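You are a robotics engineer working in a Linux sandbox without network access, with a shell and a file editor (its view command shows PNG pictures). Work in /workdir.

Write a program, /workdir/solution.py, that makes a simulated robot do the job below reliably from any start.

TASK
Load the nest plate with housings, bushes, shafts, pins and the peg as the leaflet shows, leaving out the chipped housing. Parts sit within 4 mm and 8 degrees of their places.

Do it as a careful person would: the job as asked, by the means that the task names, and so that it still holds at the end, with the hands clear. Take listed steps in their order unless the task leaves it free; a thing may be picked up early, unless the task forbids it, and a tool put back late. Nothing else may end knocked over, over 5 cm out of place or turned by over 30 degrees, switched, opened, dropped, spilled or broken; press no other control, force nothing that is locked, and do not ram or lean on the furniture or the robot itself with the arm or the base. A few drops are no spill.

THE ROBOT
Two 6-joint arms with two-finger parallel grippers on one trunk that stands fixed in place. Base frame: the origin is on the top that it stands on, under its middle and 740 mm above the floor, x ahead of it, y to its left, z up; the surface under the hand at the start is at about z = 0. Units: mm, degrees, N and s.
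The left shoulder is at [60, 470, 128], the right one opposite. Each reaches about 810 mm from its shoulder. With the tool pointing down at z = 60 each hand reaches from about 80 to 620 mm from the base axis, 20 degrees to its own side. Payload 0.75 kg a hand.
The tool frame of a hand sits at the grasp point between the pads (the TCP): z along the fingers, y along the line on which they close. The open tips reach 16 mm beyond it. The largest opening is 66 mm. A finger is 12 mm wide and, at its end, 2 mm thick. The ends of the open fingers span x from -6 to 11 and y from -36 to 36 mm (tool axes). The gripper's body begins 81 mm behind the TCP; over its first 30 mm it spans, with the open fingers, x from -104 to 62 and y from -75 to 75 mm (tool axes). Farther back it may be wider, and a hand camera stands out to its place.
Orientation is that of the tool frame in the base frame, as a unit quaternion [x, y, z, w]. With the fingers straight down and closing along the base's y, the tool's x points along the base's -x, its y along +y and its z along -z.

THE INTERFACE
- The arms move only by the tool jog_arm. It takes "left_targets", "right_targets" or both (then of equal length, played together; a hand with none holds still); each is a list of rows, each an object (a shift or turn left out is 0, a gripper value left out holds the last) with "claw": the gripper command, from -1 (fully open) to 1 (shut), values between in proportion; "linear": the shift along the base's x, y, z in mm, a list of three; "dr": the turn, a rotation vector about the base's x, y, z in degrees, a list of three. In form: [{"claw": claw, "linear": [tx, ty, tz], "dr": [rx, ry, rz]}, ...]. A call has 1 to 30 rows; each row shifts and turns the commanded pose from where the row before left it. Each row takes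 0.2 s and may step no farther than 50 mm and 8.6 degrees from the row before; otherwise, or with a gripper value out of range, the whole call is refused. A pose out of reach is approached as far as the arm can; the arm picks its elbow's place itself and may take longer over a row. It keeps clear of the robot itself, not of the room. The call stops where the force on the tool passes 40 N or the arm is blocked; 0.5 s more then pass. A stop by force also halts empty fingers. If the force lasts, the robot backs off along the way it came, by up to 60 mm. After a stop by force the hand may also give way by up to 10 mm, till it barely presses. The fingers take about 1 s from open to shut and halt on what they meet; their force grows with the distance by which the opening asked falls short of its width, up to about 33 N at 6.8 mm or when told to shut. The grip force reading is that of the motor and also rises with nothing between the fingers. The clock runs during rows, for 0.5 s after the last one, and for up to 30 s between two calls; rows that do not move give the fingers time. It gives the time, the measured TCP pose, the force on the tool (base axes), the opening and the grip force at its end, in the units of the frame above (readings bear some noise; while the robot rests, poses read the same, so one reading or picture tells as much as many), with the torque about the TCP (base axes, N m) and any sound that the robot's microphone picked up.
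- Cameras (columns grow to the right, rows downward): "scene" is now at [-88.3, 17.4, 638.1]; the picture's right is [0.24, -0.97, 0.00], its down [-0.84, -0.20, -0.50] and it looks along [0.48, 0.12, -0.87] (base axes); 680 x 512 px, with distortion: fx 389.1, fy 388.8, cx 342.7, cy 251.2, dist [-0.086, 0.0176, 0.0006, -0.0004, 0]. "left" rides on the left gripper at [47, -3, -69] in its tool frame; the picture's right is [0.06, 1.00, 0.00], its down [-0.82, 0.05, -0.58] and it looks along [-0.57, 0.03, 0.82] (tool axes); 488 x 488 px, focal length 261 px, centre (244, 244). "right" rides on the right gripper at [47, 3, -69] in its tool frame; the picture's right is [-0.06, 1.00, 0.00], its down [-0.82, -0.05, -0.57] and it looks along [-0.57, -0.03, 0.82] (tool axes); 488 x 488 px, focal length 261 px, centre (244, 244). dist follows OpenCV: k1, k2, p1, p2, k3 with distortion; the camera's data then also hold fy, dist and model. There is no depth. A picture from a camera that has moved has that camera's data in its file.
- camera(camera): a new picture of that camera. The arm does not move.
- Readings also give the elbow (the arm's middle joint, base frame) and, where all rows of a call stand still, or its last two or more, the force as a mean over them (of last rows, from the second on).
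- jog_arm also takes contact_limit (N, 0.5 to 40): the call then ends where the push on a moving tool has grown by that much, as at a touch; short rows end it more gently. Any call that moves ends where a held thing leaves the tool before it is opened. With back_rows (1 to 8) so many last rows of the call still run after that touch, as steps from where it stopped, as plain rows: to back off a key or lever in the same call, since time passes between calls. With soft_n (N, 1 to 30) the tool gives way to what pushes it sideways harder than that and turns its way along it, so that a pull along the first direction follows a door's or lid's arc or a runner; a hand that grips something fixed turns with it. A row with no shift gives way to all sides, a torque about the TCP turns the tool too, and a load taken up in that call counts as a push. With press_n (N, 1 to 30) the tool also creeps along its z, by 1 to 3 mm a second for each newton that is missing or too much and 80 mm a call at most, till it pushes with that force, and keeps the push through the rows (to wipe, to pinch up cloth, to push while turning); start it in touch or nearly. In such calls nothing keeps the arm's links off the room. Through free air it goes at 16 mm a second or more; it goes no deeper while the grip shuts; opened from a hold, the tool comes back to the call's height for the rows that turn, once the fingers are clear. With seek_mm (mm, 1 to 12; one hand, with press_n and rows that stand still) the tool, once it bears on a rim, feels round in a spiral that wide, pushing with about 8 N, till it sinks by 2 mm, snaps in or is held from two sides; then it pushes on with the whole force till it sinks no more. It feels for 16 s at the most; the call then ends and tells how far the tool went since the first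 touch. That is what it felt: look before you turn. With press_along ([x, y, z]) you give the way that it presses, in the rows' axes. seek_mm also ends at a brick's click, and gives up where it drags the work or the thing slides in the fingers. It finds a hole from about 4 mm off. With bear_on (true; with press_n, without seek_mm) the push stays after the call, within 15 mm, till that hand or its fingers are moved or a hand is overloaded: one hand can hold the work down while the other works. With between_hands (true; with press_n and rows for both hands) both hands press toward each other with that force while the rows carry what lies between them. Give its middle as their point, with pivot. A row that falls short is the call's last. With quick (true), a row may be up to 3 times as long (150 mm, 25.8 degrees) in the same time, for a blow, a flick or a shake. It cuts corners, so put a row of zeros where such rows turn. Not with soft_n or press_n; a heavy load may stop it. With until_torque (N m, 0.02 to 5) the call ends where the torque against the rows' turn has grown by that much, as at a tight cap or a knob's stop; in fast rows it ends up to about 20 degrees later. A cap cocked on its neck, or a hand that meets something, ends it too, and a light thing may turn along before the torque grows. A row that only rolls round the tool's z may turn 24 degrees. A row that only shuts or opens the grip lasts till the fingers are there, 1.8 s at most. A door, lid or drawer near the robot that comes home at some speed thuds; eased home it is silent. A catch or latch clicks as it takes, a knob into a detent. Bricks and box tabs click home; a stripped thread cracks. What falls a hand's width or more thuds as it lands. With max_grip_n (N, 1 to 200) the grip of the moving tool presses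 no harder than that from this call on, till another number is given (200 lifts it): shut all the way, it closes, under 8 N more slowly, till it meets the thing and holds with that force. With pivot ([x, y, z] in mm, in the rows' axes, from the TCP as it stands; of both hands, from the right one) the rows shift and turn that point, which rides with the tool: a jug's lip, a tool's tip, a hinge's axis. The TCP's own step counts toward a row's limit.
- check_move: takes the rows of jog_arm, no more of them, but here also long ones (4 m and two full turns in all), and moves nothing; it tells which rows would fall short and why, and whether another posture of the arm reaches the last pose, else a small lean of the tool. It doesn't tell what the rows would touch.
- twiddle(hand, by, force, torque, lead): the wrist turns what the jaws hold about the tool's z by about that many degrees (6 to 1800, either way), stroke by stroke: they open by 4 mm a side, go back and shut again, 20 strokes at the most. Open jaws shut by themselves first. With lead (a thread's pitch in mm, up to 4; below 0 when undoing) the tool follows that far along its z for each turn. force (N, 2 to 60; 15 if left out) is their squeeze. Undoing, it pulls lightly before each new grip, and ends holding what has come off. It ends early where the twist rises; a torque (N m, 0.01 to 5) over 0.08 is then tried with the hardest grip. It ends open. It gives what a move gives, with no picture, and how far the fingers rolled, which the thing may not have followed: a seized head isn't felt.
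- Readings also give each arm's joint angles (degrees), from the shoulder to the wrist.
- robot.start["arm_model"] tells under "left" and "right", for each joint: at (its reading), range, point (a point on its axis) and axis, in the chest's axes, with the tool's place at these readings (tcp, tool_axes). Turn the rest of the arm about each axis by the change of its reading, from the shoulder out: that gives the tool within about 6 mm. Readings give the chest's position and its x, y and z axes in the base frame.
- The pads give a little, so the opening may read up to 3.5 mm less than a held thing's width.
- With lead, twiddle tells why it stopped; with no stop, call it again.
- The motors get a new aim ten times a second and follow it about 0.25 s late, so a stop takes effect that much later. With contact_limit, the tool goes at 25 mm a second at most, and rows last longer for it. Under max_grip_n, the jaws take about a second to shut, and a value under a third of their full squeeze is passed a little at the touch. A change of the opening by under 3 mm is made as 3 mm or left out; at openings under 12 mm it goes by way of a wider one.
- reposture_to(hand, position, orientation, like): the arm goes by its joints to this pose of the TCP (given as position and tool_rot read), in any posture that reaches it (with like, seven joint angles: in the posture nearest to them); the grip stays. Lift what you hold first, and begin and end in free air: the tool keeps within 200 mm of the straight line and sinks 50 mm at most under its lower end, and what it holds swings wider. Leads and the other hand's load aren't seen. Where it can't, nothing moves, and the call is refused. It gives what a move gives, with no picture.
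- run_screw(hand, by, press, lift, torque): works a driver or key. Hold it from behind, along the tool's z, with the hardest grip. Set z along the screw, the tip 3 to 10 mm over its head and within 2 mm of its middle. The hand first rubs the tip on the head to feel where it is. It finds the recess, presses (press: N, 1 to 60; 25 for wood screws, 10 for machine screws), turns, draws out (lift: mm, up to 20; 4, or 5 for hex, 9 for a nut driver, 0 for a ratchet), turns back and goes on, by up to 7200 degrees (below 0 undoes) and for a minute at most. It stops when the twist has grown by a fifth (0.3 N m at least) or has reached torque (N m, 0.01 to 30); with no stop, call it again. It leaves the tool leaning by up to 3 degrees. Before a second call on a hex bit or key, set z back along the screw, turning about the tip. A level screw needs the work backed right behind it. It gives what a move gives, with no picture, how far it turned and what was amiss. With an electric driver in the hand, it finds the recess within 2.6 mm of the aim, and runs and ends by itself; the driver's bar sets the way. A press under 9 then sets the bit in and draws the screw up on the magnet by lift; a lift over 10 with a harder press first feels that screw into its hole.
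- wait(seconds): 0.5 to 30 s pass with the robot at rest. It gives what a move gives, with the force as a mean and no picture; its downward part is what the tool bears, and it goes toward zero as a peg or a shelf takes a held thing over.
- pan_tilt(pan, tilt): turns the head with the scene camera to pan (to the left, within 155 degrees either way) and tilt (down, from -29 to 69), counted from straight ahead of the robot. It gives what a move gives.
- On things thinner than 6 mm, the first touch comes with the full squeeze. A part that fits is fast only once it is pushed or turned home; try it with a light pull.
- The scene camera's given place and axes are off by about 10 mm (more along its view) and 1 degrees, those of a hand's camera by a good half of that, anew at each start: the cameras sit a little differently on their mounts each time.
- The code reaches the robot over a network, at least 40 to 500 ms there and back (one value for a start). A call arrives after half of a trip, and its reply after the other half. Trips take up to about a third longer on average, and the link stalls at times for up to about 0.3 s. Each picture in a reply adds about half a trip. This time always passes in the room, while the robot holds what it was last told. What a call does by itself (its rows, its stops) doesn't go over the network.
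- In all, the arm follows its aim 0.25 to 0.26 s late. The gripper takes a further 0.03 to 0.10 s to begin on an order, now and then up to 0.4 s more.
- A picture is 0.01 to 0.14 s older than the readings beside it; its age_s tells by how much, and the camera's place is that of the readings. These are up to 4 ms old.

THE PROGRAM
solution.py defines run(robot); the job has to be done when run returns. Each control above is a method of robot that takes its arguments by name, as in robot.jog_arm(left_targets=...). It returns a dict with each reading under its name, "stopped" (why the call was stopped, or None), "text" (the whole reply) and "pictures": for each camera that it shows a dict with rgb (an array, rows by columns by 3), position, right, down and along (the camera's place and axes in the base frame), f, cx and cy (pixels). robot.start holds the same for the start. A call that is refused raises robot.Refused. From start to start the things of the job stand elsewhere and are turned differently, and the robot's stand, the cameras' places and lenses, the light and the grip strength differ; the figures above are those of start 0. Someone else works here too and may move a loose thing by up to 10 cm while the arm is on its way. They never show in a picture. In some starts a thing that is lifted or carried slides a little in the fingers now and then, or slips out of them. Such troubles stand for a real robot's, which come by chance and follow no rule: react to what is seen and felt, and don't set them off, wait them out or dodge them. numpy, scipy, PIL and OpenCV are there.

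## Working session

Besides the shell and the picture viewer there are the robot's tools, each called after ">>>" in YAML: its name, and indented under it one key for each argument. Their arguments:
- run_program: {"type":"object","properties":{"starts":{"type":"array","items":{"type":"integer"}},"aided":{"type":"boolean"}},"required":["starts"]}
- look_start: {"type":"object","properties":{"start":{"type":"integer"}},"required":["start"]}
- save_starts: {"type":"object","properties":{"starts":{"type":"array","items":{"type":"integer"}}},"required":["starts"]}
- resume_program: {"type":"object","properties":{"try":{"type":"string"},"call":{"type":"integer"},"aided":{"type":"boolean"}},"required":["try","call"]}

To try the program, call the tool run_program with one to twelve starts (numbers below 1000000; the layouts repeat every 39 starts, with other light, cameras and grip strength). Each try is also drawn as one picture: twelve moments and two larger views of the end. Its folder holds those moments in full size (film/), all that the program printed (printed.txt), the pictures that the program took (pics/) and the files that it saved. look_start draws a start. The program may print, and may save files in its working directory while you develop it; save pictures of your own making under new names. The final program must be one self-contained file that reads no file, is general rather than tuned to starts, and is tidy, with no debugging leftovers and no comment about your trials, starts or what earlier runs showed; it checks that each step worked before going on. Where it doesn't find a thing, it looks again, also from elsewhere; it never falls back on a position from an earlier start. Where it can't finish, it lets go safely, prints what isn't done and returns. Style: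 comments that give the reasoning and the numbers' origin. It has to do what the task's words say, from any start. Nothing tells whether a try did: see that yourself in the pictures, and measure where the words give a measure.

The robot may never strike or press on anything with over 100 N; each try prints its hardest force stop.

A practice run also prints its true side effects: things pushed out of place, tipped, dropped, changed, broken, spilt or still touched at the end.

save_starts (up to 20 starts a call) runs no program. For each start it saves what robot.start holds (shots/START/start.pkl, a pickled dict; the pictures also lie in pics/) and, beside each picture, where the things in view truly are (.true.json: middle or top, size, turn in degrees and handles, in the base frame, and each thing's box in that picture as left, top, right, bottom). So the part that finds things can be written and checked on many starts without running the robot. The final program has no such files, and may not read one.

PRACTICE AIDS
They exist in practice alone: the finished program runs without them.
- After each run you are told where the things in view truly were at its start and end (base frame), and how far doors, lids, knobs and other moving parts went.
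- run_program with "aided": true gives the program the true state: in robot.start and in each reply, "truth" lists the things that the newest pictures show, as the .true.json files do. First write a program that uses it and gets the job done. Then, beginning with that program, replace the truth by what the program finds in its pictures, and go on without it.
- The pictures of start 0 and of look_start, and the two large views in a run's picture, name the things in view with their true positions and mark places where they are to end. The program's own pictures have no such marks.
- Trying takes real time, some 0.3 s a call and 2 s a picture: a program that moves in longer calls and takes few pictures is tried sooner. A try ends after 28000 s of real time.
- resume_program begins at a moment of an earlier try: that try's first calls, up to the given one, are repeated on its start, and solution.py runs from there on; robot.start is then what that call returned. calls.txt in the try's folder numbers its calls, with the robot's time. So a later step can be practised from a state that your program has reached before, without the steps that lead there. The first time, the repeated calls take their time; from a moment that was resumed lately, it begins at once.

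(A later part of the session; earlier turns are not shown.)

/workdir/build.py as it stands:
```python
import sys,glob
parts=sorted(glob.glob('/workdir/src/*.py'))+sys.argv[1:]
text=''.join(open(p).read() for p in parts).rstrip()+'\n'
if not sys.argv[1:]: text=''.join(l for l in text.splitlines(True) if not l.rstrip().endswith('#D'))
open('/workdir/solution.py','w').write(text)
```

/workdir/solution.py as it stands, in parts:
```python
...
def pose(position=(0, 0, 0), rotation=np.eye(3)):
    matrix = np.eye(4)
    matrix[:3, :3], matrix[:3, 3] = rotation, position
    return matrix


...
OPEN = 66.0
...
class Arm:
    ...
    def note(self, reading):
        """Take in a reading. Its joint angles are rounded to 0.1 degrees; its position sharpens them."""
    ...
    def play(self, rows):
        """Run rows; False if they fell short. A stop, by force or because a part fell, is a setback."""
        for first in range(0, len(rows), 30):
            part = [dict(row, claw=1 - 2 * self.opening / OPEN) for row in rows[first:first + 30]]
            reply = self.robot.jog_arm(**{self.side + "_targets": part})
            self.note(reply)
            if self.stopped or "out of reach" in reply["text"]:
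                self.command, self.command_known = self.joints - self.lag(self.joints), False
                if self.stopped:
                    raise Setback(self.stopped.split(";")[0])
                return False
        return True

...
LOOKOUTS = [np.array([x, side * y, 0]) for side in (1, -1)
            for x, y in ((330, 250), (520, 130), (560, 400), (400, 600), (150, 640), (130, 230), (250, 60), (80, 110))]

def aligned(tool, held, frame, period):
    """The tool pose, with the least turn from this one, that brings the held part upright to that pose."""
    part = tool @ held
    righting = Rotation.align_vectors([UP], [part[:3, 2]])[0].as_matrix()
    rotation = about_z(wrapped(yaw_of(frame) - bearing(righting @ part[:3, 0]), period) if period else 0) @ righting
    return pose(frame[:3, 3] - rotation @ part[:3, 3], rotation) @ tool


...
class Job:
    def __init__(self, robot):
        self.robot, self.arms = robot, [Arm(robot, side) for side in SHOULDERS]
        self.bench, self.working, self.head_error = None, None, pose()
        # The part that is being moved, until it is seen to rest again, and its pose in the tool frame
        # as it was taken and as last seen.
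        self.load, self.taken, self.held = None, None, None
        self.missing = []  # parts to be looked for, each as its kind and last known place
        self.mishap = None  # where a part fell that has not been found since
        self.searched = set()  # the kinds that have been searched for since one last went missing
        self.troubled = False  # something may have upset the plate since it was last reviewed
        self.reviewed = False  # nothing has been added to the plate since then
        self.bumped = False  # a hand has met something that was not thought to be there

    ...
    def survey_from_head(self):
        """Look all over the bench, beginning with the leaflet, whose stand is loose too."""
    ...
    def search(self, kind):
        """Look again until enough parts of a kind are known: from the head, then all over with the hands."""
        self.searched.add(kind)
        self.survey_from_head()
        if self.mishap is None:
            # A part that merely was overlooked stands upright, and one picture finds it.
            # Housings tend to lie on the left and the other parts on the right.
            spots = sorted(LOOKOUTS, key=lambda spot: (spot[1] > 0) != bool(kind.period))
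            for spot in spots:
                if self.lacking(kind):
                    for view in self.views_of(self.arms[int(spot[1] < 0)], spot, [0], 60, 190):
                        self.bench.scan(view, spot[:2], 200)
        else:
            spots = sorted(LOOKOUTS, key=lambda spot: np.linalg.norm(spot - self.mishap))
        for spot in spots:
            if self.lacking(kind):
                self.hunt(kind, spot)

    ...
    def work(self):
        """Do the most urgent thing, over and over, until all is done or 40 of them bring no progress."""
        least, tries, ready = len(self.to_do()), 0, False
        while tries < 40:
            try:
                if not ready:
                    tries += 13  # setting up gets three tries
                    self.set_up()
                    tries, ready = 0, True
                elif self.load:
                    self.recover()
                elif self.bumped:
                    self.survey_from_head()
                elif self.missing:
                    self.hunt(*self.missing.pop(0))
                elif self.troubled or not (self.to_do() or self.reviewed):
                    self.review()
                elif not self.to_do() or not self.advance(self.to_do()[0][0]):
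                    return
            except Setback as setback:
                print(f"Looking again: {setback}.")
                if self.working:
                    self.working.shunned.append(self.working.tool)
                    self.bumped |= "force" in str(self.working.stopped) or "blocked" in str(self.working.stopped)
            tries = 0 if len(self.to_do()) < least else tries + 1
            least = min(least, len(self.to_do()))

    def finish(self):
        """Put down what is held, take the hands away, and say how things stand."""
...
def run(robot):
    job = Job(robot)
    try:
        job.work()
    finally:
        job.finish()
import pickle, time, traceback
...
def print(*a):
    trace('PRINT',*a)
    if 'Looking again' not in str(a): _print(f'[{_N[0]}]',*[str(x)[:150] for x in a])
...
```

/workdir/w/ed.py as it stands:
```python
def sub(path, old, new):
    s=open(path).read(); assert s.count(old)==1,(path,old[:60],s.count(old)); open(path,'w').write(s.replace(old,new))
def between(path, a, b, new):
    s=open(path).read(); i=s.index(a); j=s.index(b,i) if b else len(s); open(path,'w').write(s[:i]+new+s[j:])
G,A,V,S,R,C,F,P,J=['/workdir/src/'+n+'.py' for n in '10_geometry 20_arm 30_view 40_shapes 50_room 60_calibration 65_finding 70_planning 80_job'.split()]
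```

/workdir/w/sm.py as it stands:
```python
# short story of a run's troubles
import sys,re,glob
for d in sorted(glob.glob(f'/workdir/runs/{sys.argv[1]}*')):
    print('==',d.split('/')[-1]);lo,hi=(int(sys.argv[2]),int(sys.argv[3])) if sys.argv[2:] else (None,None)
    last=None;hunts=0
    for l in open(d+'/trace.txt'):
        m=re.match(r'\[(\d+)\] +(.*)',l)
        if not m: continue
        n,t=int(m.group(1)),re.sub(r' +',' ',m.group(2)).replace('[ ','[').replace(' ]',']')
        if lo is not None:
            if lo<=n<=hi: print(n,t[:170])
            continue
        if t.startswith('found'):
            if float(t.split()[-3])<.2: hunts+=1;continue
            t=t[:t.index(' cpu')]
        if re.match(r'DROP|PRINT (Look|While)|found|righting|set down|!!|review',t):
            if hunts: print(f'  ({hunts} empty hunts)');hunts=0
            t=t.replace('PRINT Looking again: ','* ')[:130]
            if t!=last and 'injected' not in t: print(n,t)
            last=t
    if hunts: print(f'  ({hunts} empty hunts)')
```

```bash
cd /workdir && cat > /tmp/e.py <<'E'
exec(open('/workdir/w/ed.py').read())
sub(J,'''        self.searched.add(kind)
        self.survey_from_head()
        if self.mishap is None:
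            # A part that merely was overlooked stands upright, and one picture finds it.
            # Housings tend to lie on the left and the other parts on the right.
            spots = sorted(LOOKOUTS, key=lambda spot: (spot[1] > 0) != bool(kind.period))
            for spot in spots:
''','''        self.searched.add(kind)
        side = self.working.shoulder[1] if self.working else 0
        self.survey_from_head()
        if self.mishap is None:
            # A part that merely was overlooked stands upright, and one picture finds it.
            # The arm that worked last begins, as parts are laid out near one another.
            spots = sorted(LOOKOUTS, key=lambda spot: spot[1] * side < 0)
            for spot in spots:
''')
sub(J,'''            except Setback as setback:
                print(f"Looking again: {setback}.")
                if self.working:
                    self.working.shunned.append(self.working.tool)
''','''            except self.troubles as setback:
                print(f"Looking again: {setback}.")
                if self.working:
                    self.working.shunned.append(self.working.tool)
''')
sub(J,'''            except Setback as setback:
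                print(f"While clearing up: {setback}.")
''','''            except self.troubles as setback:
                print(f"While clearing up: {setback}.")
''')
sub(J,'''        self.bench, self.working, self.head_error = None, None, pose()
''','''        self.bench, self.working, self.head_error = None, None, pose()
        # A refused call counts as a setback, and so does a calculation that a picture gives nothing to go on.
        self.troubles = (Setback, robot.Refused, ValueError)
''')
sub(J,'''    job = Job(robot)
    try:
        job.work()
    finally:
        job.finish()''','''    job = Job(robot)
    try:
        job.work()
    finally:
        job.finish()''')
sub(A,'''        for first in range(0, len(rows), 30):
            part = [dict(row, claw=1 - 2 * self.opening / OPEN) for row in rows[first:first + 30]]
            reply = self.robot.jog_arm(**{self.side + "_targets": part})
            self.note(reply)
            if self.stopped or "out of reach" in reply["text"]:
''','''        for first in range(0, len(rows), 30):
            part = [dict(row, claw=1 - 2 * self.opening / OPEN) for row in rows[first:first + 30]]
            try:
                reply = self.robot.jog_arm(**{self.side + "_targets": part})
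                self.note(reply)
            except self.robot.Refused as refusal:
                self.stopped = f"a move was refused: {refusal}"
            if self.stopped or "out of reach" in reply["text"]:
''')
sub(J,'''        # A refused call counts as a setback, and so does a calculation that a picture gives nothing to go on.
        self.troubles = (Setback, robot.Refused, ValueError)
''','')
s=open(J).read().replace('except self.troubles as setback','except TROUBLES as setback');open(J,'w').write(s)
sub(J,'''

def aligned(''','''# A calculation that a picture gives nothing to go on is a setback like any other.
TROUBLES = (Setback, ValueError)


def aligned(''')
E
python3 /tmp/e.py && python3 build.py && grep -nE '#|"""' solution.py | grep -iE 'trial|\brun\b|runs\b|start[s ]|earlier|tend|observ|showed|was seen|debug|todo|measured' | cut -c1-170; sed -n '/^LOOKOUTS/,/^def aligned/p' solution.py
```

```text
125:# Measured: each joint rests this far beyond its command (sag), less what friction holds back (play),
243:        """Run rows; False if they fell short. A stop, by force or because a part fell, is a setback."""
449:    """Picture normals of a contour; they point outward if it runs anticlockwise seen from above."""
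500:# All sizes were measured in calibrated close-ups. A part's origin is the middle of its foot.
645:# The leaflet is an A3 sheet that leans back until its top is 265 mm high; x runs up the sheet.
773:        # A hand that starts in touch with something has a few steps to get clear.
1048:    """A part with its pose, how sure and from how far it was seen, and the seat that it fills, if any."""
1171:        """Add a measured part, or update the known one at that place unless that was seen much better."""
LOOKOUTS = [np.array([x, side * y, 0]) for side in (1, -1)
            for x, y in ((330, 250), (520, 130), (560, 400), (400, 600), (150, 640), (130, 230), (250, 60), (80, 110))]
# A calculation that a picture gives nothing to go on is a setback like any other.
TROUBLES = (Setback, ValueError)


def aligned(tool, held, frame, period):
```

```bash
cd /workdir && python3 build.py w/rec.py w/drop.py && cp -r src /tmp/src_028 && python3 -c "import ast;ast.parse(open('solution.py').read())"
```

```text
(no output)
```

>>> run_program:
  starts: [300,301,302,303,304,305,306,307,308,309,310,311]
  aided: true

```text
start 300: the program ran to its end; ended at 1686 s after 874 calls; force stops 0; side effects: none; picture: runs/028_start300/film.png
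truly, at the start (base frame, mm): printed housing middle [539.0, 287.0, 10.0], turned 83.0 degrees; printed housing middle [332.0, 337.0, 12.0], turned -84.0 degrees; flanged bush middle [563.0, -461.0, 11.0], turned 40.0 degrees; steel shaft middle [344.0, -275.0, 38.0], turned -88.0 degrees; thick pin middle [339.0, -473.0, 29.0], turned 59.0 degrees; printed housing middle [197.0, 408.0, 10.0], turned -103.0 degrees; printed housing middle [488.0, -53.0, 12.0], turned -144.0 degrees; flanged bush middle [104.0, -194.0, 11.0], turned 11.0 degrees; steel shaft middle [347.0, -331.0, 38.0], turned -88.0 degrees; thick pin middle [96.0, -256.0, 29.0], turned 48.0 degrees; printed housing middle [473.0, 72.0, 10.0], turned -171.0 degrees; printed housing middle [107.0, 262.0, 12.0], turned 39.0 degrees; flanged bush middle [313.0, -530.0, 11.0], turned 152.0 degrees; steel shaft middle [349.0, -387.0, 38.0], turned -88.0 degrees; thick pin middle [221.0, -156.0, 29.0], turned -28.0 degrees; ready peg middle [481.0, -201.0, 17.0], turned 31.0 degrees
truly, at the end (base frame, mm): printed housing middle [368.0, 63.0, 24.0], turned 90.0 degrees; printed housing middle [369.0, -22.0, 26.0], turned -90.0 degrees; flanged bush middle [368.0, 64.0, 31.0], turned -103.0 degrees; steel shaft middle [368.0, -108.0, 47.0], turned -87.0 degrees; thick pin middle [369.0, -22.0, 43.0], turned 120.0 degrees; printed housing middle [368.0, -108.0, 24.0], turned 90.0 degrees; printed housing middle [283.0, -107.0, 26.0], turned -90.0 degrees; flanged bush middle [283.0, -24.0, 31.0], turned -35.0 degrees; steel shaft middle [283.0, -24.0, 47.0], turned -68.0 degrees; thick pin middle [283.0, 63.0, 43.0], turned 47.0 degrees; printed housing middle [283.0, -24.0, 24.0], turned 90.0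 degrees; printed housing middle [283.0, 63.0, 26.0], turned 90.0 degrees; flanged bush middle [368.0, -108.0, 31.0], turned 169.0 degrees; steel shaft middle [368.0, 64.0, 47.0], turned -11.0 degrees; thick pin middle [283.0, -107.0, 43.0], turned 29.0 degrees; ready peg middle [368.0, -182.0, 35.0], turned 171.0 degrees
[874] The plate is loaded.

start 301: the program ran to its end; ended at 1951 s after 897 calls; force stops 0; side effects: none; picture: runs/028_start301/film.png
truly, at the start (base frame, mm): printed housing middle [560.0, 317.0, 10.0], turned 101.0 degrees; printed housing middle [118.0, 257.0, 12.0], turned -173.0 degrees; flanged bush middle [459.0, -122.0, 11.0], turned -59.0 degrees; steel shaft middle [270.0, -319.0, 38.0], turned -90.0 degrees; thick pin middle [140.0, -171.0, 29.0], turned -34.0 degrees; printed housing middle [464.0, 71.0, 10.0], turned -77.0 degrees; printed housing middle [267.0, 407.0, 12.0], turned 176.0 degrees; flanged bush middle [399.0, -401.0, 11.0], turned -60.0 degrees; steel shaft middle [270.0, -375.0, 38.0], turned -90.0 degrees; thick pin middle [449.0, -175.0, 29.0], turned 6.0 degrees; printed housing middle [342.0, 310.0, 10.0], turned 91.0 degrees; printed housing middle [421.0, 438.0, 12.0], turned 117.0 degrees; flanged bush middle [200.0, -258.0, 11.0], turned -68.0 degrees; steel shaft middle [270.0, -431.0, 38.0], turned -90.0 degrees; thick pin middle [131.0, -317.0, 29.0], turned 52.0 degrees; ready peg middle [593.0, -307.0, 17.0], turned 111.0 degrees
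truly, at the end (base frame, mm): printed housing middle [283.0, -23.0, 24.0], turned 90.0 degrees; printed housing middle [283.0, 61.0, 26.0], turned -90.0 degrees; flanged bush middle [367.0, -110.0, 31.0], turned -43.0 degrees; steel shaft middle [366.0, 63.0, 47.0], turned -62.0 degrees; thick pin middle [282.0, -109.0, 43.0], turned -45.0 degrees; printed housing middle [367.0, -109.0, 24.0], turned -90.0 degrees; printed housing middle [369.0, -22.0, 26.0], turned 90.0 degrees; flanged bush middle [367.0, 63.0, 31.0], turned -59.0 degrees; steel shaft middle [367.0, -110.0, 47.0], turned -30.0 degrees; thick pin middle [369.0, -22.0, 43.0], turned 35.0 degrees; printed housing middle [367.0, 62.0, 24.0], turned 90.0 degrees; printed housing middle [282.0, -109.0, 26.0], turned 90.0 degrees; flanged bush middle [283.0, -24.0, 31.0], turned -69.0 degrees; steel shaft middle [283.0, -23.0, 47.0], turned -38.0 degrees; thick pin middle [283.0, 61.0, 43.0], turned 145.0 degrees; ready peg middle [368.0, -182.0, 35.0], turned 80.0 degrees
[897] The plate is loaded.

start 302: the program ran to its end; ended at 1168 s after 639 calls; force stops 0; side effects: none; picture: runs/028_start302/film.png
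truly, at the start (base frame, mm): printed housing middle [301.0, 297.0, 10.0], turned 73.0 degrees; printed housing middle [188.0, 402.0, 12.0], turned 89.0 degrees; flanged bush middle [456.0, -7.0, 11.0], turned 97.0 degrees; steel shaft middle [309.0, -230.0, 38.0], turned -79.0 degrees; thick pin middle [243.0, -446.0, 29.0], turned 155.0 degrees; printed housing middle [108.0, 191.0, 10.0], turned 97.0 degrees; printed housing middle [534.0, 512.0, 12.0], turned 151.0 degrees; flanged bush middle [492.0, -86.0, 11.0], turned -46.0 degrees; steel shaft middle [319.0, -285.0, 38.0], turned -79.0 degrees; thick pin middle [71.0, -297.0, 29.0], turned 120.0 degrees; printed housing middle [387.0, 420.0, 10.0], turned -155.0 degrees; printed housing middle [329.0, 531.0, 12.0], turned -108.0 degrees; flanged bush middle [75.0, -185.0, 11.0], turned 71.0 degrees; steel shaft middle [330.0, -340.0, 38.0], turned -79.0 degrees; thick pin middle [216.0, -207.0, 29.0], turned 109.0 degrees; ready peg middle [558.0, -276.0, 17.0], turned -109.0 degrees
truly, at the end (base frame, mm): printed housing middle [368.0, 162.0, 24.0], turned 91.0 degrees; printed housing middle [283.0, -7.0, 26.0], turned 90.0 degrees; flanged bush middle [368.0, 161.0, 31.0], turned 67.0 degrees; steel shaft middle [368.0, -9.0, 47.0], turned -37.0 degrees; thick pin middle [283.0, -8.0, 43.0], turned -147.0 degrees; printed housing middle [281.0, 76.0, 24.0], turned 90.0 degrees; printed housing middle [283.0, 161.0, 26.0], turned 90.0 degrees; flanged bush middle [368.0, -9.0, 31.0], turned -33.0 degrees; steel shaft middle [367.0, 161.0, 47.0], turned -129.0 degrees; thick pin middle [283.0, 160.0, 43.0], turned 134.0 degrees; printed housing middle [368.0, -9.0, 24.0], turned 90.0 degrees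; printed housing middle [367.0, 76.0, 26.0], turned -90.0 degrees; flanged bush middle [281.0, 75.0, 31.0], turned 86.0 degrees; steel shaft middle [281.0, 75.0, 47.0], turned -35.0 degrees; thick pin middle [366.0, 77.0, 43.0], turned 12.0 degrees; ready peg middle [368.0, -82.0, 35.0], turned -65.0 degrees
[639] The plate is loaded.

start 303: the program ran to its end; ended at 938 s after 546 calls; force stops 0; side effects: none; picture: runs/028_start303/film.png
truly, at the start (base frame, mm): printed housing middle [140.0, -57.0, 10.0], turned 106.0 degrees; printed housing middle [509.0, 356.0, 12.0], turned 90.0 degrees; flanged bush middle [84.0, 58.0, 11.0], turned -33.0 degrees; steel shaft middle [235.0, -236.0, 38.0], turned -87.0 degrees; thick pin middle [120.0, -133.0, 29.0], turned -18.0 degrees; printed housing middle [376.0, 388.0, 10.0], turned -17.0 degrees; printed housing middle [331.0, 502.0, 12.0], turned 135.0 degrees; flanged bush middle [427.0, -118.0, 11.0], turned 36.0 degrees; steel shaft middle [237.0, -292.0, 38.0], turned -87.0 degrees; thick pin middle [385.0, -397.0, 29.0], turned -59.0 degrees; printed housing middle [132.0, 249.0, 10.0], turned 41.0 degrees; printed housing middle [40.0, 304.0, 12.0], turned 177.0 degrees; flanged bush middle [109.0, -287.0, 11.0], turned -104.0 degrees; steel shaft middle [240.0, -348.0, 38.0], turned -87.0 degrees; thick pin middle [388.0, -188.0, 29.0], turned -36.0 degrees; ready peg middle [260.0, -130.0, 17.0], turned 177.0 degrees
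truly, at the end (base frame, mm): printed housing middle [319.0, -7.0, 24.0], turned 90.0 degrees; printed housing middle [231.0, 163.0, 26.0], turned 90.0 degrees; flanged bush middle [317.0, 164.0, 31.0], turned -91.0 degrees; steel shaft middle [234.0, 79.0, 47.0], turned -57.0 degrees; thick pin middle [230.0, 163.0, 43.0], turned 13.0 degrees; printed housing middle [233.0, 78.0, 24.0], turned -90.0 degrees; printed housing middle [233.0, -7.0, 26.0], turned 90.0 degrees; flanged bush middle [234.0, 79.0, 31.0], turned 66.0 degrees; steel shaft middle [318.0, -8.0, 47.0], turned -71.0 degrees; thick pin middle [318.0, 75.0, 43.0], turned -12.0 degrees; printed housing middle [317.0, 163.0, 24.0], turned 90.0 degrees; printed housing middle [318.0, 76.0, 26.0], turned 90.0 degrees; flanged bush middle [318.0, -8.0, 31.0], turned -119.0 degrees; steel shaft middle [317.0, 164.0, 47.0], turned 2.0 degrees; thick pin middle [233.0, -7.0, 43.0], turned -5.0 degrees; ready peg middle [318.0, -82.0, 35.0], turned 147.0 degrees
[546] The plate is loaded.

start 304: the program ran to its end; ended at 1142 s after 623 calls; force stops 0; side effects: none; picture: runs/028_start304/film.png
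truly, at the start (base frame, mm): printed housing middle [361.0, 353.0, 10.0], turned 154.0 degrees; printed housing middle [297.0, 238.0, 12.0], turned -28.0 degrees; flanged bush middle [162.0, -315.0, 11.0], turned -46.0 degrees; steel shaft middle [345.0, -253.0, 38.0], turned -94.0 degrees; thick pin middle [221.0, 16.0, 29.0], turned 149.0 degrees; printed housing middle [398.0, 542.0, 10.0], turned 15.0 degrees; printed housing middle [171.0, 257.0, 12.0], turned 59.0 degrees; flanged bush middle [552.0, -307.0, 11.0], turned 145.0 degrees; steel shaft middle [341.0, -308.0, 38.0], turned -94.0 degrees; thick pin middle [210.0, -438.0, 29.0], turned -140.0 degrees; printed housing middle [234.0, 403.0, 10.0], turned -120.0 degrees; printed housing middle [585.0, 256.0, 12.0], turned 11.0 degrees; flanged bush middle [137.0, -238.0, 11.0], turned -45.0 degrees; steel shaft middle [337.0, -364.0, 38.0], turned -94.0 degrees; thick pin middle [101.0, -94.0, 29.0], turned 101.0 degrees; ready peg middle [459.0, -51.0, 17.0], turned 47.0 degrees
truly, at the end (base frame, mm): printed housing middle [282.0, 28.0, 24.0], turned 90.0 degrees; printed housing middle [283.0, 113.0, 26.0], turned -90.0 degrees; flanged bush middle [368.0, -58.0, 31.0], turned -45.0 degrees; steel shaft middle [282.0, 29.0, 47.0], turned 139.0 degrees; thick pin middle [282.0, 112.0, 43.0], turned 89.0 degrees; printed housing middle [368.0, -58.0, 24.0], turned -90.0 degrees; printed housing middle [368.0, 26.0, 26.0], turned 90.0 degrees; flanged bush middle [367.0, 112.0, 31.0], turned -170.0 degrees; steel shaft middle [368.0, -58.0, 47.0], turned -79.0 degrees; thick pin middle [282.0, -60.0, 43.0], turned -94.0 degrees; printed housing middle [368.0, 112.0, 24.0], turned -90.0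 degrees; printed housing middle [282.0, -59.0, 26.0], turned -90.0 degrees; flanged bush middle [282.0, 29.0, 31.0], turned -77.0 degrees; steel shaft middle [367.0, 112.0, 47.0], turned -50.0 degrees; thick pin middle [368.0, 26.0, 43.0], turned 71.0 degrees; ready peg middle [368.0, -132.0, 35.0], turned -79.0 degrees
[623] The plate is loaded.

start 305: the program ran to its end; ended at 1248 s after 606 calls; force stops 0; side effects: none; picture: runs/028_start305/film.png
truly, at the start (base frame, mm): printed housing middle [447.0, 130.0, 10.0], turned -11.0 degrees; printed housing middle [473.0, 565.0, 12.0], turned 8.0 degrees; flanged bush middle [285.0, -103.0, 11.0], turned -30.0 degrees; steel shaft middle [220.0, -169.0, 38.0], turned -90.0 degrees; thick pin middle [355.0, -225.0, 29.0], turned -126.0 degrees; printed housing middle [96.0, 286.0, 10.0], turned 13.0 degrees; printed housing middle [312.0, 396.0, 12.0], turned 20.0 degrees; flanged bush middle [23.0, -122.0, 11.0], turned -46.0 degrees; steel shaft middle [220.0, -225.0, 38.0], turned -90.0 degrees; thick pin middle [340.0, -306.0, 29.0], turned -109.0 degrees; printed housing middle [440.0, 428.0, 10.0], turned -166.0 degrees; printed housing middle [277.0, 493.0, 12.0], turned 20.0 degrees; flanged bush middle [252.0, -404.0, 11.0], turned -103.0 degrees; steel shaft middle [220.0, -281.0, 38.0], turned -90.0 degrees; thick pin middle [516.0, -182.0, 29.0], turned -41.0 degrees; ready peg middle [403.0, 66.0, 17.0], turned 139.0 degrees
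truly, at the end (base frame, mm): printed housing middle [231.0, 127.0, 24.0], turned -90.0 degrees; printed housing middle [318.0, 126.0, 26.0], turned -90.0 degrees; flanged bush middle [317.0, 213.0, 31.0], turned 15.0 degrees; steel shaft middle [317.0, 213.0, 47.0], turned -60.0 degrees; thick pin middle [232.0, 42.0, 43.0], turned -95.0 degrees; printed housing middle [317.0, 213.0, 24.0], turned 90.0 degrees; printed housing middle [232.0, 42.0, 26.0], turned -90.0 degrees; flanged bush middle [231.0, 127.0, 31.0], turned -91.0 degrees; steel shaft middle [318.0, 42.0, 47.0], turned -90.0 degrees; thick pin middle [233.0, 211.0, 43.0], turned -19.0 degrees; printed housing middle [318.0, 41.0, 24.0], turned 90.0 degrees; printed housing middle [233.0, 211.0, 26.0], turned -90.0 degrees; flanged bush middle [319.0, 42.0, 31.0], turned -84.0 degrees; steel shaft middle [231.0, 127.0, 47.0], turned -66.0 degrees; thick pin middle [318.0, 126.0, 43.0], turned 5.0 degrees; ready peg middle [318.0, -32.0, 35.0], turned -74.0 degrees
[606] The plate is loaded.

start 306: the program ran to its end; ended at 1011 s after 576 calls; force stops 0; side effects: none; picture: runs/028_start306/film.png
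truly, at the start (base frame, mm): printed housing middle [146.0, 312.0, 10.0], turned -104.0 degrees; printed housing middle [141.0, 168.0, 12.0], turned -107.0 degrees; flanged bush middle [459.0, 94.0, 11.0], turned 92.0 degrees; steel shaft middle [189.0, -129.0, 38.0], turned -64.0 degrees; thick pin middle [475.0, 170.0, 29.0], turned 116.0 degrees; printed housing middle [279.0, 401.0, 10.0], turned 44.0 degrees; printed housing middle [607.0, 514.0, 12.0], turned -42.0 degrees; flanged bush middle [590.0, -166.0, 11.0], turned -1.0 degrees; steel shaft middle [213.0, -180.0, 38.0], turned -64.0 degrees; thick pin middle [607.0, -223.0, 29.0], turned 179.0 degrees; printed housing middle [501.0, 474.0, 10.0], turned -11.0 degrees; printed housing middle [351.0, 539.0, 12.0], turned 18.0 degrees; flanged bush middle [392.0, -88.0, 11.0], turned -165.0 degrees; steel shaft middle [238.0, -230.0, 38.0], turned -64.0 degrees; thick pin middle [421.0, -157.0, 29.0], turned 23.0 degrees; ready peg middle [468.0, -98.0, 17.0], turned -32.0 degrees
truly, at the end (base frame, mm): printed housing middle [369.0, 93.0, 24.0], turned -90.0 degrees; printed housing middle [283.0, 262.0, 26.0], turned -90.0 degrees; flanged bush middle [281.0, 178.0, 31.0], turned 46.0 degrees; steel shaft middle [281.0, 178.0, 47.0], turned -169.0 degrees; thick pin middle [284.0, 262.0, 43.0], turned 101.0 degrees; printed housing middle [369.0, 261.0, 24.0], turned 90.0 degrees; printed housing middle [283.0, 91.0, 26.0], turned -90.0 degrees; flanged bush middle [369.0, 93.0, 31.0], turned 60.0 degrees; steel shaft middle [368.0, 260.0, 47.0], turned -6.0 degrees; thick pin middle [283.0, 91.0, 43.0], turned -138.0 degrees; printed housing middle [282.0, 178.0, 24.0], turned -90.0 degrees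; printed housing middle [369.0, 176.0, 26.0], turned -90.0 degrees; flanged bush middle [369.0, 260.0, 31.0], turned -135.0 degrees; steel shaft middle [369.0, 92.0, 47.0], turned -65.0 degrees; thick pin middle [369.0, 176.0, 43.0], turned 112.0 degrees; ready peg middle [368.0, 18.0, 35.0], turned -17.0 degrees
[576] The plate is loaded.

start 307: the program ran to its end; ended at 1090 s after 599 calls; force stops 0; side effects: none; picture: runs/028_start307/film.png
truly, at the start (base frame, mm): printed housing middle [324.0, 513.0, 10.0], turned 106.0 degrees; printed housing middle [353.0, 172.0, 12.0], turned 84.0 degrees; flanged bush middle [422.0, -277.0, 11.0], turned 177.0 degrees; steel shaft middle [293.0, -281.0, 38.0], turned -91.0 degrees; thick pin middle [180.0, -173.0, 29.0], turned -12.0 degrees; printed housing middle [181.0, 151.0, 10.0], turned -24.0 degrees; printed housing middle [511.0, -90.0, 12.0], turned 9.0 degrees; flanged bush middle [527.0, -220.0, 11.0], turned 29.0 degrees; steel shaft middle [291.0, -337.0, 38.0], turned -91.0 degrees; thick pin middle [205.0, -433.0, 29.0], turned 118.0 degrees; printed housing middle [591.0, 372.0, 10.0], turned -84.0 degrees; printed housing middle [202.0, 266.0, 12.0], turned -155.0 degrees; flanged bush middle [92.0, -331.0, 11.0], turned 93.0 degrees; steel shaft middle [290.0, -393.0, 38.0], turned -91.0 degrees; thick pin middle [205.0, -325.0, 29.0], turned 151.0 degrees; ready peg middle [423.0, -461.0, 17.0], turned 133.0 degrees
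truly, at the end (base frame, mm): printed housing middle [368.0, 62.0, 24.0], turned 89.0 degrees; printed housing middle [369.0, -24.0, 26.0], turned 90.0 degrees; flanged bush middle [284.0, -25.0, 31.0], turned 175.0 degrees; steel shaft middle [368.0, -108.0, 47.0], turned -152.0 degrees; thick pin middle [369.0, -24.0, 43.0], turned -26.0 degrees; printed housing middle [368.0, -107.0, 24.0], turned -90.0 degrees; printed housing middle [283.0, -109.0, 26.0], turned 90.0 degrees; flanged bush middle [368.0, -108.0, 31.0], turned 120.0 degrees; steel shaft middle [283.0, -25.0, 47.0], turned -76.0 degrees; thick pin middle [282.0, -109.0, 43.0], turned 162.0 degrees; printed housing middle [283.0, -24.0, 24.0], turned -90.0 degrees; printed housing middle [283.0, 61.0, 26.0], turned -90.0 degrees; flanged bush middle [368.0, 62.0, 31.0], turned 92.0 degrees; steel shaft middle [368.0, 62.0, 47.0], turned -45.0 degrees; thick pin middle [282.0, 61.0, 43.0], turned -178.0 degrees; ready peg middle [368.0, -182.0, 35.0], turned 148.0 degrees
[599] The plate is loaded.

start 308: the program ran to its end; ended at 914 s after 521 calls; force stops 0; side effects: none; picture: runs/028_start308/film.png
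truly, at the start (base frame, mm): printed housing middle [517.0, 503.0, 10.0], turned -62.0 degrees; printed housing middle [117.0, 146.0, 12.0], turned 7.0 degrees; flanged bush middle [381.0, -251.0, 11.0], turned 49.0 degrees; steel shaft middle [218.0, -259.0, 38.0], turned -88.0 degrees; thick pin middle [447.0, 64.0, 29.0], turned 142.0 degrees; printed housing middle [543.0, 221.0, 10.0], turned -7.0 degrees; printed housing middle [292.0, 255.0, 12.0], turned -54.0 degrees; flanged bush middle [555.0, -369.0, 11.0], turned -29.0 degrees; steel shaft middle [220.0, -315.0, 38.0], turned -88.0 degrees; thick pin middle [442.0, -241.0, 29.0], turned 55.0 degrees; printed housing middle [589.0, 342.0, 10.0], turned -25.0 degrees; printed housing middle [107.0, 299.0, 12.0], turned 169.0 degrees; flanged bush middle [415.0, -90.0, 11.0], turned 171.0 degrees; steel shaft middle [223.0, -371.0, 38.0], turned -88.0 degrees; thick pin middle [90.0, -140.0, 29.0], turned -91.0 degrees; ready peg middle [36.0, -243.0, 17.0], turned -93.0 degrees
truly, at the end (base frame, mm): printed housing middle [319.0, 111.0, 24.0], turned -90.0 degrees; printed housing middle [319.0, 26.0, 26.0], turned 90.0 degrees; flanged bush middle [234.0, 26.0, 31.0], turned 119.0 degrees; steel shaft middle [319.0, 111.0, 47.0], turned -61.0 degrees; thick pin middle [231.0, 112.0, 43.0], turned 128.0 degrees; printed housing middle [233.0, 26.0, 24.0], turned -90.0 degrees; printed housing middle [231.0, -58.0, 26.0], turned -90.0 degrees; flanged bush middle [319.0, 111.0, 31.0], turned 3.0 degrees; steel shaft middle [234.0, 26.0, 47.0], turned -55.0 degrees; thick pin middle [319.0, 26.0, 43.0], turned 84.0 degrees; printed housing middle [319.0, -59.0, 24.0], turned -90.0 degrees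; printed housing middle [232.0, 112.0, 26.0], turned -90.0 degrees; flanged bush middle [320.0, -58.0, 31.0], turned -171.0 degrees; steel shaft middle [319.0, -58.0, 47.0], turned -73.0 degrees; thick pin middle [231.0, -58.0, 43.0], turned -113.0 degrees; ready peg middle [318.0, -132.0, 35.0], turned -132.0 degrees
[521] The plate is loaded.

start 309: the program ran to its end; ended at 1193 s after 614 calls; force stops 0; side effects: none; picture: runs/028_start309/film.png
truly, at the start (base frame, mm): printed housing middle [366.0, 357.0, 10.0], turned 61.0 degrees; printed housing middle [262.0, 495.0, 12.0], turned -33.0 degrees; flanged bush middle [411.0, -190.0, 11.0], turned 149.0 degrees; steel shaft middle [237.0, -203.0, 38.0], turned -88.0 degrees; thick pin middle [353.0, -330.0, 29.0], turned 162.0 degrees; printed housing middle [575.0, 483.0, 10.0], turned -21.0 degrees; printed housing middle [349.0, 534.0, 12.0], turned 109.0 degrees; flanged bush middle [456.0, -38.0, 11.0], turned -170.0 degrees; steel shaft middle [239.0, -259.0, 38.0], turned -88.0 degrees; thick pin middle [413.0, -272.0, 29.0], turned 145.0 degrees; printed housing middle [598.0, 396.0, 10.0], turned 169.0 degrees; printed housing middle [481.0, 508.0, 12.0], turned 132.0 degrees; flanged bush middle [492.0, 118.0, 11.0], turned -40.0 degrees; steel shaft middle [240.0, -315.0, 38.0], turned -88.0 degrees; thick pin middle [109.0, -58.0, 29.0], turned -163.0 degrees; ready peg middle [475.0, -110.0, 17.0], turned 47.0 degrees
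truly, at the end (base frame, mm): printed housing middle [369.0, 213.0, 24.0], turned 90.0 degrees; printed housing middle [282.0, 42.0, 26.0], turned -90.0 degrees; flanged bush middle [281.0, 128.0, 31.0], turned 106.0 degrees; steel shaft middle [366.0, 43.0, 47.0], turned -120.0 degrees; thick pin middle [283.0, 213.0, 43.0], turned -101.0 degrees; printed housing middle [282.0, 128.0, 24.0], turned -91.0 degrees; printed housing middle [368.0, 126.0, 26.0], turned 90.0 degrees; flanged bush middle [366.0, 43.0, 31.0], turned -168.0 degrees; steel shaft middle [368.0, 213.0, 47.0], turned -44.0 degrees; thick pin middle [282.0, 43.0, 43.0], turned -170.0 degrees; printed housing middle [367.0, 43.0, 24.0], turned 90.0 degrees; printed housing middle [283.0, 212.0, 26.0], turned 90.0 degrees; flanged bush middle [369.0, 213.0, 31.0], turned -36.0 degrees; steel shaft middle [281.0, 128.0, 47.0], turned -74.0 degrees; thick pin middle [368.0, 126.0, 43.0], turned -133.0 degrees; ready peg middle [368.0, -32.0, 35.0], turned 63.0 degrees
[614] The plate is loaded.

start 310: the program ran to its end; ended at 2468 s after 965 calls; force stops 0; side effects: none; picture: runs/028_start310/film.png
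truly, at the start (base frame, mm): printed housing middle [303.0, 302.0, 10.0], turned 162.0 degrees; printed housing middle [213.0, 371.0, 12.0], turned 0.0 degrees; flanged bush middle [480.0, -59.0, 11.0], turned -108.0 degrees; steel shaft middle [320.0, -166.0, 38.0], turned -103.0 degrees; thick pin middle [444.0, -153.0, 29.0], turned 87.0 degrees; printed housing middle [253.0, 593.0, 10.0], turned 137.0 degrees; printed housing middle [335.0, 419.0, 12.0], turned -52.0 degrees; flanged bush middle [98.0, 64.0, 11.0], turned -40.0 degrees; steel shaft middle [307.0, -221.0, 38.0], turned -103.0 degrees; printed housing middle [493.0, 490.0, 10.0], turned -126.0 degrees; printed housing middle [458.0, 194.0, 12.0], turned 177.0 degrees; flanged bush middle [109.0, -16.0, 11.0], turned -157.0 degrees; steel shaft middle [295.0, -275.0, 38.0], turned -103.0 degrees; thick pin middle [354.0, -98.0, 29.0], turned 110.0 degrees; ready peg middle [491.0, -281.0, 17.0], turned 117.0 degrees; pin stand middle [332.0, -226.0, 10.0], turned -103.0 degrees
truly, at the end (base frame, mm): printed housing middle [368.0, 213.0, 24.0], turned -90.0 degrees; printed housing middle [283.0, 41.0, 26.0], turned -90.0 degrees; flanged bush middle [368.0, 43.0, 31.0], turned -96.0 degrees; steel shaft middle [368.0, 214.0, 47.0], turned -57.0 degrees; thick pin middle [367.0, 128.0, 43.0], turned -139.0 degrees; printed housing middle [368.0, 42.0, 24.0], turned 90.0 degrees; printed housing middle [367.0, 128.0, 26.0], turned -90.0 degrees; flanged bush middle [282.0, 128.0, 31.0], turned -104.0 degrees; steel shaft middle [368.0, 42.0, 47.0], turned -87.0 degrees; thick pin middle [283.0, 41.0, 43.0], turned 12.0 degrees; printed housing middle [282.0, 128.0, 24.0], turned 90.0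 degrees; printed housing middle [283.0, 211.0, 26.0], turned 90.0 degrees; flanged bush middle [368.0, 214.0, 31.0], turned -122.0 degrees; steel shaft middle [283.0, 129.0, 47.0], turned -72.0 degrees; thick pin middle [284.0, 211.0, 43.0], turned 126.0 degrees; ready peg middle [368.0, -32.0, 35.0], turned 154.0 degrees
[965] The plate is loaded.

start 311: the program ran to its end; ended at 1816 s after 899 calls; force stops 0; side effects: none; picture: runs/028_start311/film.png
truly, at the start (base frame, mm): printed housing middle [35.0, 292.0, 10.0], turned 71.0 degrees; printed housing middle [345.0, 371.0, 12.0], turned -42.0 degrees; flanged bush middle [450.0, -137.0, 11.0], turned 53.0 degrees; steel shaft middle [243.0, -250.0, 38.0], turned -89.0 degrees; thick pin middle [27.0, -296.0, 29.0], turned 87.0 degrees; printed housing middle [463.0, 133.0, 10.0], turned 112.0 degrees; printed housing middle [419.0, 464.0, 12.0], turned -170.0 degrees; flanged bush middle [254.0, -448.0, 11.0], turned 109.0 degrees; steel shaft middle [244.0, -306.0, 38.0], turned -89.0 degrees; thick pin middle [143.0, 12.0, 29.0], turned 54.0 degrees; printed housing middle [452.0, 372.0, 10.0], turned -126.0 degrees; printed housing middle [203.0, 445.0, 12.0], turned -114.0 degrees; flanged bush middle [130.0, -122.0, 11.0], turned -106.0 degrees; steel shaft middle [244.0, -362.0, 38.0], turned -89.0 degrees; thick pin middle [148.0, -212.0, 29.0], turned 12.0 degrees; ready peg middle [547.0, -331.0, 17.0], turned -32.0 degrees
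truly, at the end (base frame, mm): printed housing middle [233.0, 27.0, 24.0], turned 90.0 degrees; printed housing middle [318.0, 28.0, 26.0], turned -90.0 degrees; flanged bush middle [318.0, -59.0, 31.0], turned 47.0 degrees; steel shaft middle [234.0, 28.0, 47.0], turned -58.0 degrees; thick pin middle [232.0, -59.0, 43.0], turned 58.0 degrees; printed housing middle [318.0, -59.0, 24.0], turned 90.0 degrees; printed housing middle [232.0, 111.0, 26.0], turned 90.0 degrees; flanged bush middle [234.0, 28.0, 31.0], turned -147.0 degrees; steel shaft middle [320.0, 113.0, 47.0], turned 79.0 degrees; thick pin middle [233.0, 112.0, 43.0], turned 70.0 degrees; printed housing middle [319.0, 113.0, 24.0], turned -90.0 degrees; printed housing middle [232.0, -59.0, 26.0], turned 90.0 degrees; flanged bush middle [319.0, 113.0, 31.0], turned -73.0 degrees; steel shaft middle [318.0, -59.0, 47.0], turned -104.0 degrees; thick pin middle [318.0, 29.0, 43.0], turned 47.0 degrees; ready peg middle [318.0, -132.0, 35.0], turned -121.0 degrees
[899] The plate is loaded.
```

```bash
cd /workdir && ls && cat build.py && python3 w/sm.py 028 | tail -80; grep -h "PRINT Look" runs/028*/trace.txt | sort | uniq -c | sort -rn | head -40
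```

```text
build.py
pics
runs
shots
solution.py
src
start0
w
import sys,glob
parts=sorted(glob.glob('/workdir/src/*.py'))+sys.argv[1:]
text=''.join(open(p).read() for p in parts).rstrip()+'\n'
if not sys.argv[1:]: text=''.join(l for l in text.splitlines(True) if not l.rstrip().endswith('#D'))
open('/workdir/solution.py','w').write(text)
  (1 empty hunts)
585 review 3
  (1 empty hunts)
608 * a pin has gone from under the hand.
  (1 empty hunts)
622 review 3
632 * a pin is not where it was.
  (10 empty hunts)
741 found [407.6 -39.9 34.4] lean 72.58 0.25
  (4 empty hunts)
773 found [87.1 -343.7 13.6] lean 87.80 0.70
779 found [88.2 -340.8 14.3] lean 86.18 0.58
779 righting pin 0.01 right [139. 77.3 20.4 -8.2 -20.] [387.2 77. 20.4 -2. -20.]
796 set down [-2. -1. -9.2] 81.83 -0.23
802 found [145.4 -104. 23.6] lean 63.25 0.49
808 found [145.3 -98.6 13.2] lean 88.58 0.62
808 righting pin 0.07 right [380.9 75.7 21.4 89.3 51.4] [388.7 76.7 37.4 13.3 -40.]
825 set down [-0.2 -0.3 -1.7] 0.46 0.86
864 DROP peg [382.4 -32.2 84.8] 0.00
872 found [391. -53.2 25.7] lean 92.22 0.95
879 review 3
885 righting peg 0.01 right [532.8 52.9 35.2 86.8 -2.2] [334.4 58.4 20.9 1.6 0.]
903 set down [5.5 2. -10.4] 89.77 0.14
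909 found [228.6 -192.9 10.9] lean 89.08 1.00
909 righting peg 2.46 right [340.7 58.8 16.5 1.6 -39.1] [393.7 60.6 33.5 134.4 50.]
926 set down [2.2 0.9 0.6] 0.20 0.80
958 review 3
== 028_start311
36 * a chipped housing stays where it is.
86 * a green housing has gone from under the hand.
93 found [429.6 52.9 10.] lean 0.00 0.87
99 found [429.7 53.1 10.] lean 0.00 0.91
105 review 3
177 !! jog_arm None ["left hand out of reach, approached as far as the arm can: row 3 (row 3: the arm would meet the robot's body; sho
201 * a bush may be standing on its head.
207 found [447.6 -137.7 11.] lean 0.00 0.88
222 DROP bush [315.6 -61.2 47.8] 0.00
230 found [311.4 -63. 39.1] lean 20.62 0.83
236 review 3
236 righting bush 0.00 right [478.9 58.4 57.2 -35.7 10.] [442.5 36.8 29. 8.2 -10.]
254 set down [0.8 0.8 -0.4] 0.24 0.84
282 * a bush may be standing on its head.
288 found [251.6 -448. 11.] lean 0.00 0.91
465 * a shaft does not seem to sit in A1.
473 found [280. 90.4 24.4] lean 85.97 0.77
479 found [281.1 90.8 22.3] lean 90.23 0.91
485 review 3
485 righting shaft 2.68 right [595.7 67.3 33.7 -119. -39.8] [379.6 84.5 47.5 125.5 50.]
504 set down [5.2 2.8 2.7] 0.26 0.71
516 DROP shaft [88.9 -91.8 88.1] 0.00
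525 found [122.3 -58.1 8.3] lean 89.52 0.95
531 found [122.5 -57.7 8.4] lean 89.21 1.00
537 review 3
544 righting shaft 0.01 right [397.2 83.8 20.5 -42.7 50.8] [372.9 80.2 59.3 -5.2 -40.]
562 set down [0.3 -0.2 -0.1] 0.32 0.90
604 DROP pin [146.4 -214. 54.6] 0.00
612 found [142.6 -211.5 28.5] lean 0.00 0.78
618 review 3
627 * a pin is not where it was.
633 found [255.9 812.3 63.1] lean 74.14 0.32
  (1 empty hunts)
725 * a peg may be standing on its head.
731 found [544.4 -331.9 17.] lean 0.00 1.00
742 DROP peg [423.1 -266.7 92.2] 0.00
750 found [477.7 -339.8 10.9] lean 85.82 0.98
756 found [476.7 -339.1 11.] lean 90.23 0.92
762 review 3
769 righting peg 0.00 right [448.5 16.9 18.9 -18.7 -0.2] [462.1 10.4 18.9 4.6 0.]
787 set down [3.6 2.8 -9.2] 91.12 0.12
793 found [505.5 -392.9 10.9] lean 89.17 0.96
793 righting peg 0.00 right [464.2 10. 19.1 5. 0.8] [413.3 10. 18.9 5. 0.]
810 set down [1.4 2.9 -9.] 91.36 0.06
816 found [458. -401.9 10.9] lean 89.56 0.97
816 righting peg 0.00 right [416. 9.9 19. 5. 0.4] [413.3 9.9 18.9 5.1 0.]
833 set down [4.3 2.4 -9.5] 92.09 0.17
839 found [454. -406.7 10.9] lean 89.45 0.96
839 righting peg 2.62 right [415.3 9.4 14.4 6. -39.4] [419.3 5.6 33.4 129.4 50.]
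856 set down [-0. 0.2 0.5] 0.22 0.00
863 found [473.5 -429. 17.] lean 0.00 1.00
891 review 3
      7 [36] PRINT Looking again: a chipped housing stays where it is.
      1 [94] PRINT Looking again: injected drop.
      1 [89] PRINT Looking again: the fingers missed a green housing.
      1 [86] PRINT Looking again: a green housing has gone from under the hand.
      1 [864] PRINT Looking again: injected drop.
      1 [81] PRINT Looking again: a chipped housing stays where it is.
      1 [80] PRINT Looking again: a green housing has gone from under the hand.
      1 [788] PRINT Looking again: stopped in row 3 (right hand): the held thing left the tool.
      1 [773] PRINT Looking again: stopped in row 7 (right hand): the held thing left the tool.
      1 [76] PRINT Looking again: a chipped housing stays where it is.
      1 [747] PRINT Looking again: the fingers missed a pin.
      1 [742] PRINT Looking again: injected drop.
      1 [735] PRINT Looking again: injected drop.
      1 [725] PRINT Looking again: a peg may be standing on its head.
      1 [718] PRINT Looking again: a peg may be standing on its head.
      1 [674] PRINT Looking again: a pin has gone from under the hand.
      1 [632] PRINT Looking again: a pin is not where it was.
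      1 [627] PRINT Looking again: a pin is not where it was.
      1 [60] PRINT Looking again: a chipped housing stays where it is.
      1 [608] PRINT Looking again: a pin is not where it was.
      1 [608] PRINT Looking again: a pin has gone from under the hand.
      1 [604] PRINT Looking again: injected drop.
      1 [598] PRINT Looking again: injected drop.
      1 [593] PRINT Looking again: a pin is not where it was.
      1 [571] PRINT Looking again: a pin has gone from under the hand.
      1 [541] PRINT Looking again: a peg may be standing on its head.
      1 [528] PRINT Looking again: injected drop.
      1 [51] PRINT Looking again: injected drop.
      1 [516] PRINT Looking again: injected drop.
      1 [513] PRINT Looking again: stopped in row 6 (left hand): the held thing left the tool.
      1 [513] PRINT Looking again: injected drop.
      1 [508] PRINT Looking again: injected drop.
      1 [506] PRINT Looking again: a pin is not where it was.
      1 [496] PRINT Looking again: a peg may be standing on its head.
      1 [494] PRINT Looking again: a pin is not where it was.
      1 [487] PRINT Looking again: injected drop.
      1 [474] PRINT Looking again: injected drop.
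      1 [470] PRINT Looking again: injected drop.
      1 [46] PRINT Looking again: injected drop.
      1 [469] PRINT Looking again: injected drop.
```

```bash
cd /workdir && diff -r src /tmp/src_028 && python3 build.py && wc -l solution.py && python3 -m py_compile solution.py && grep -n "#D\|truth\|open(\|pickle\|imwrite" solution.py; cp solution.py /tmp/final_v1.py; md5sum solution.py
```

```text
2074 solution.py
691c2fb2ec3952c9f7a7ce25df5e4a35  solution.py
```

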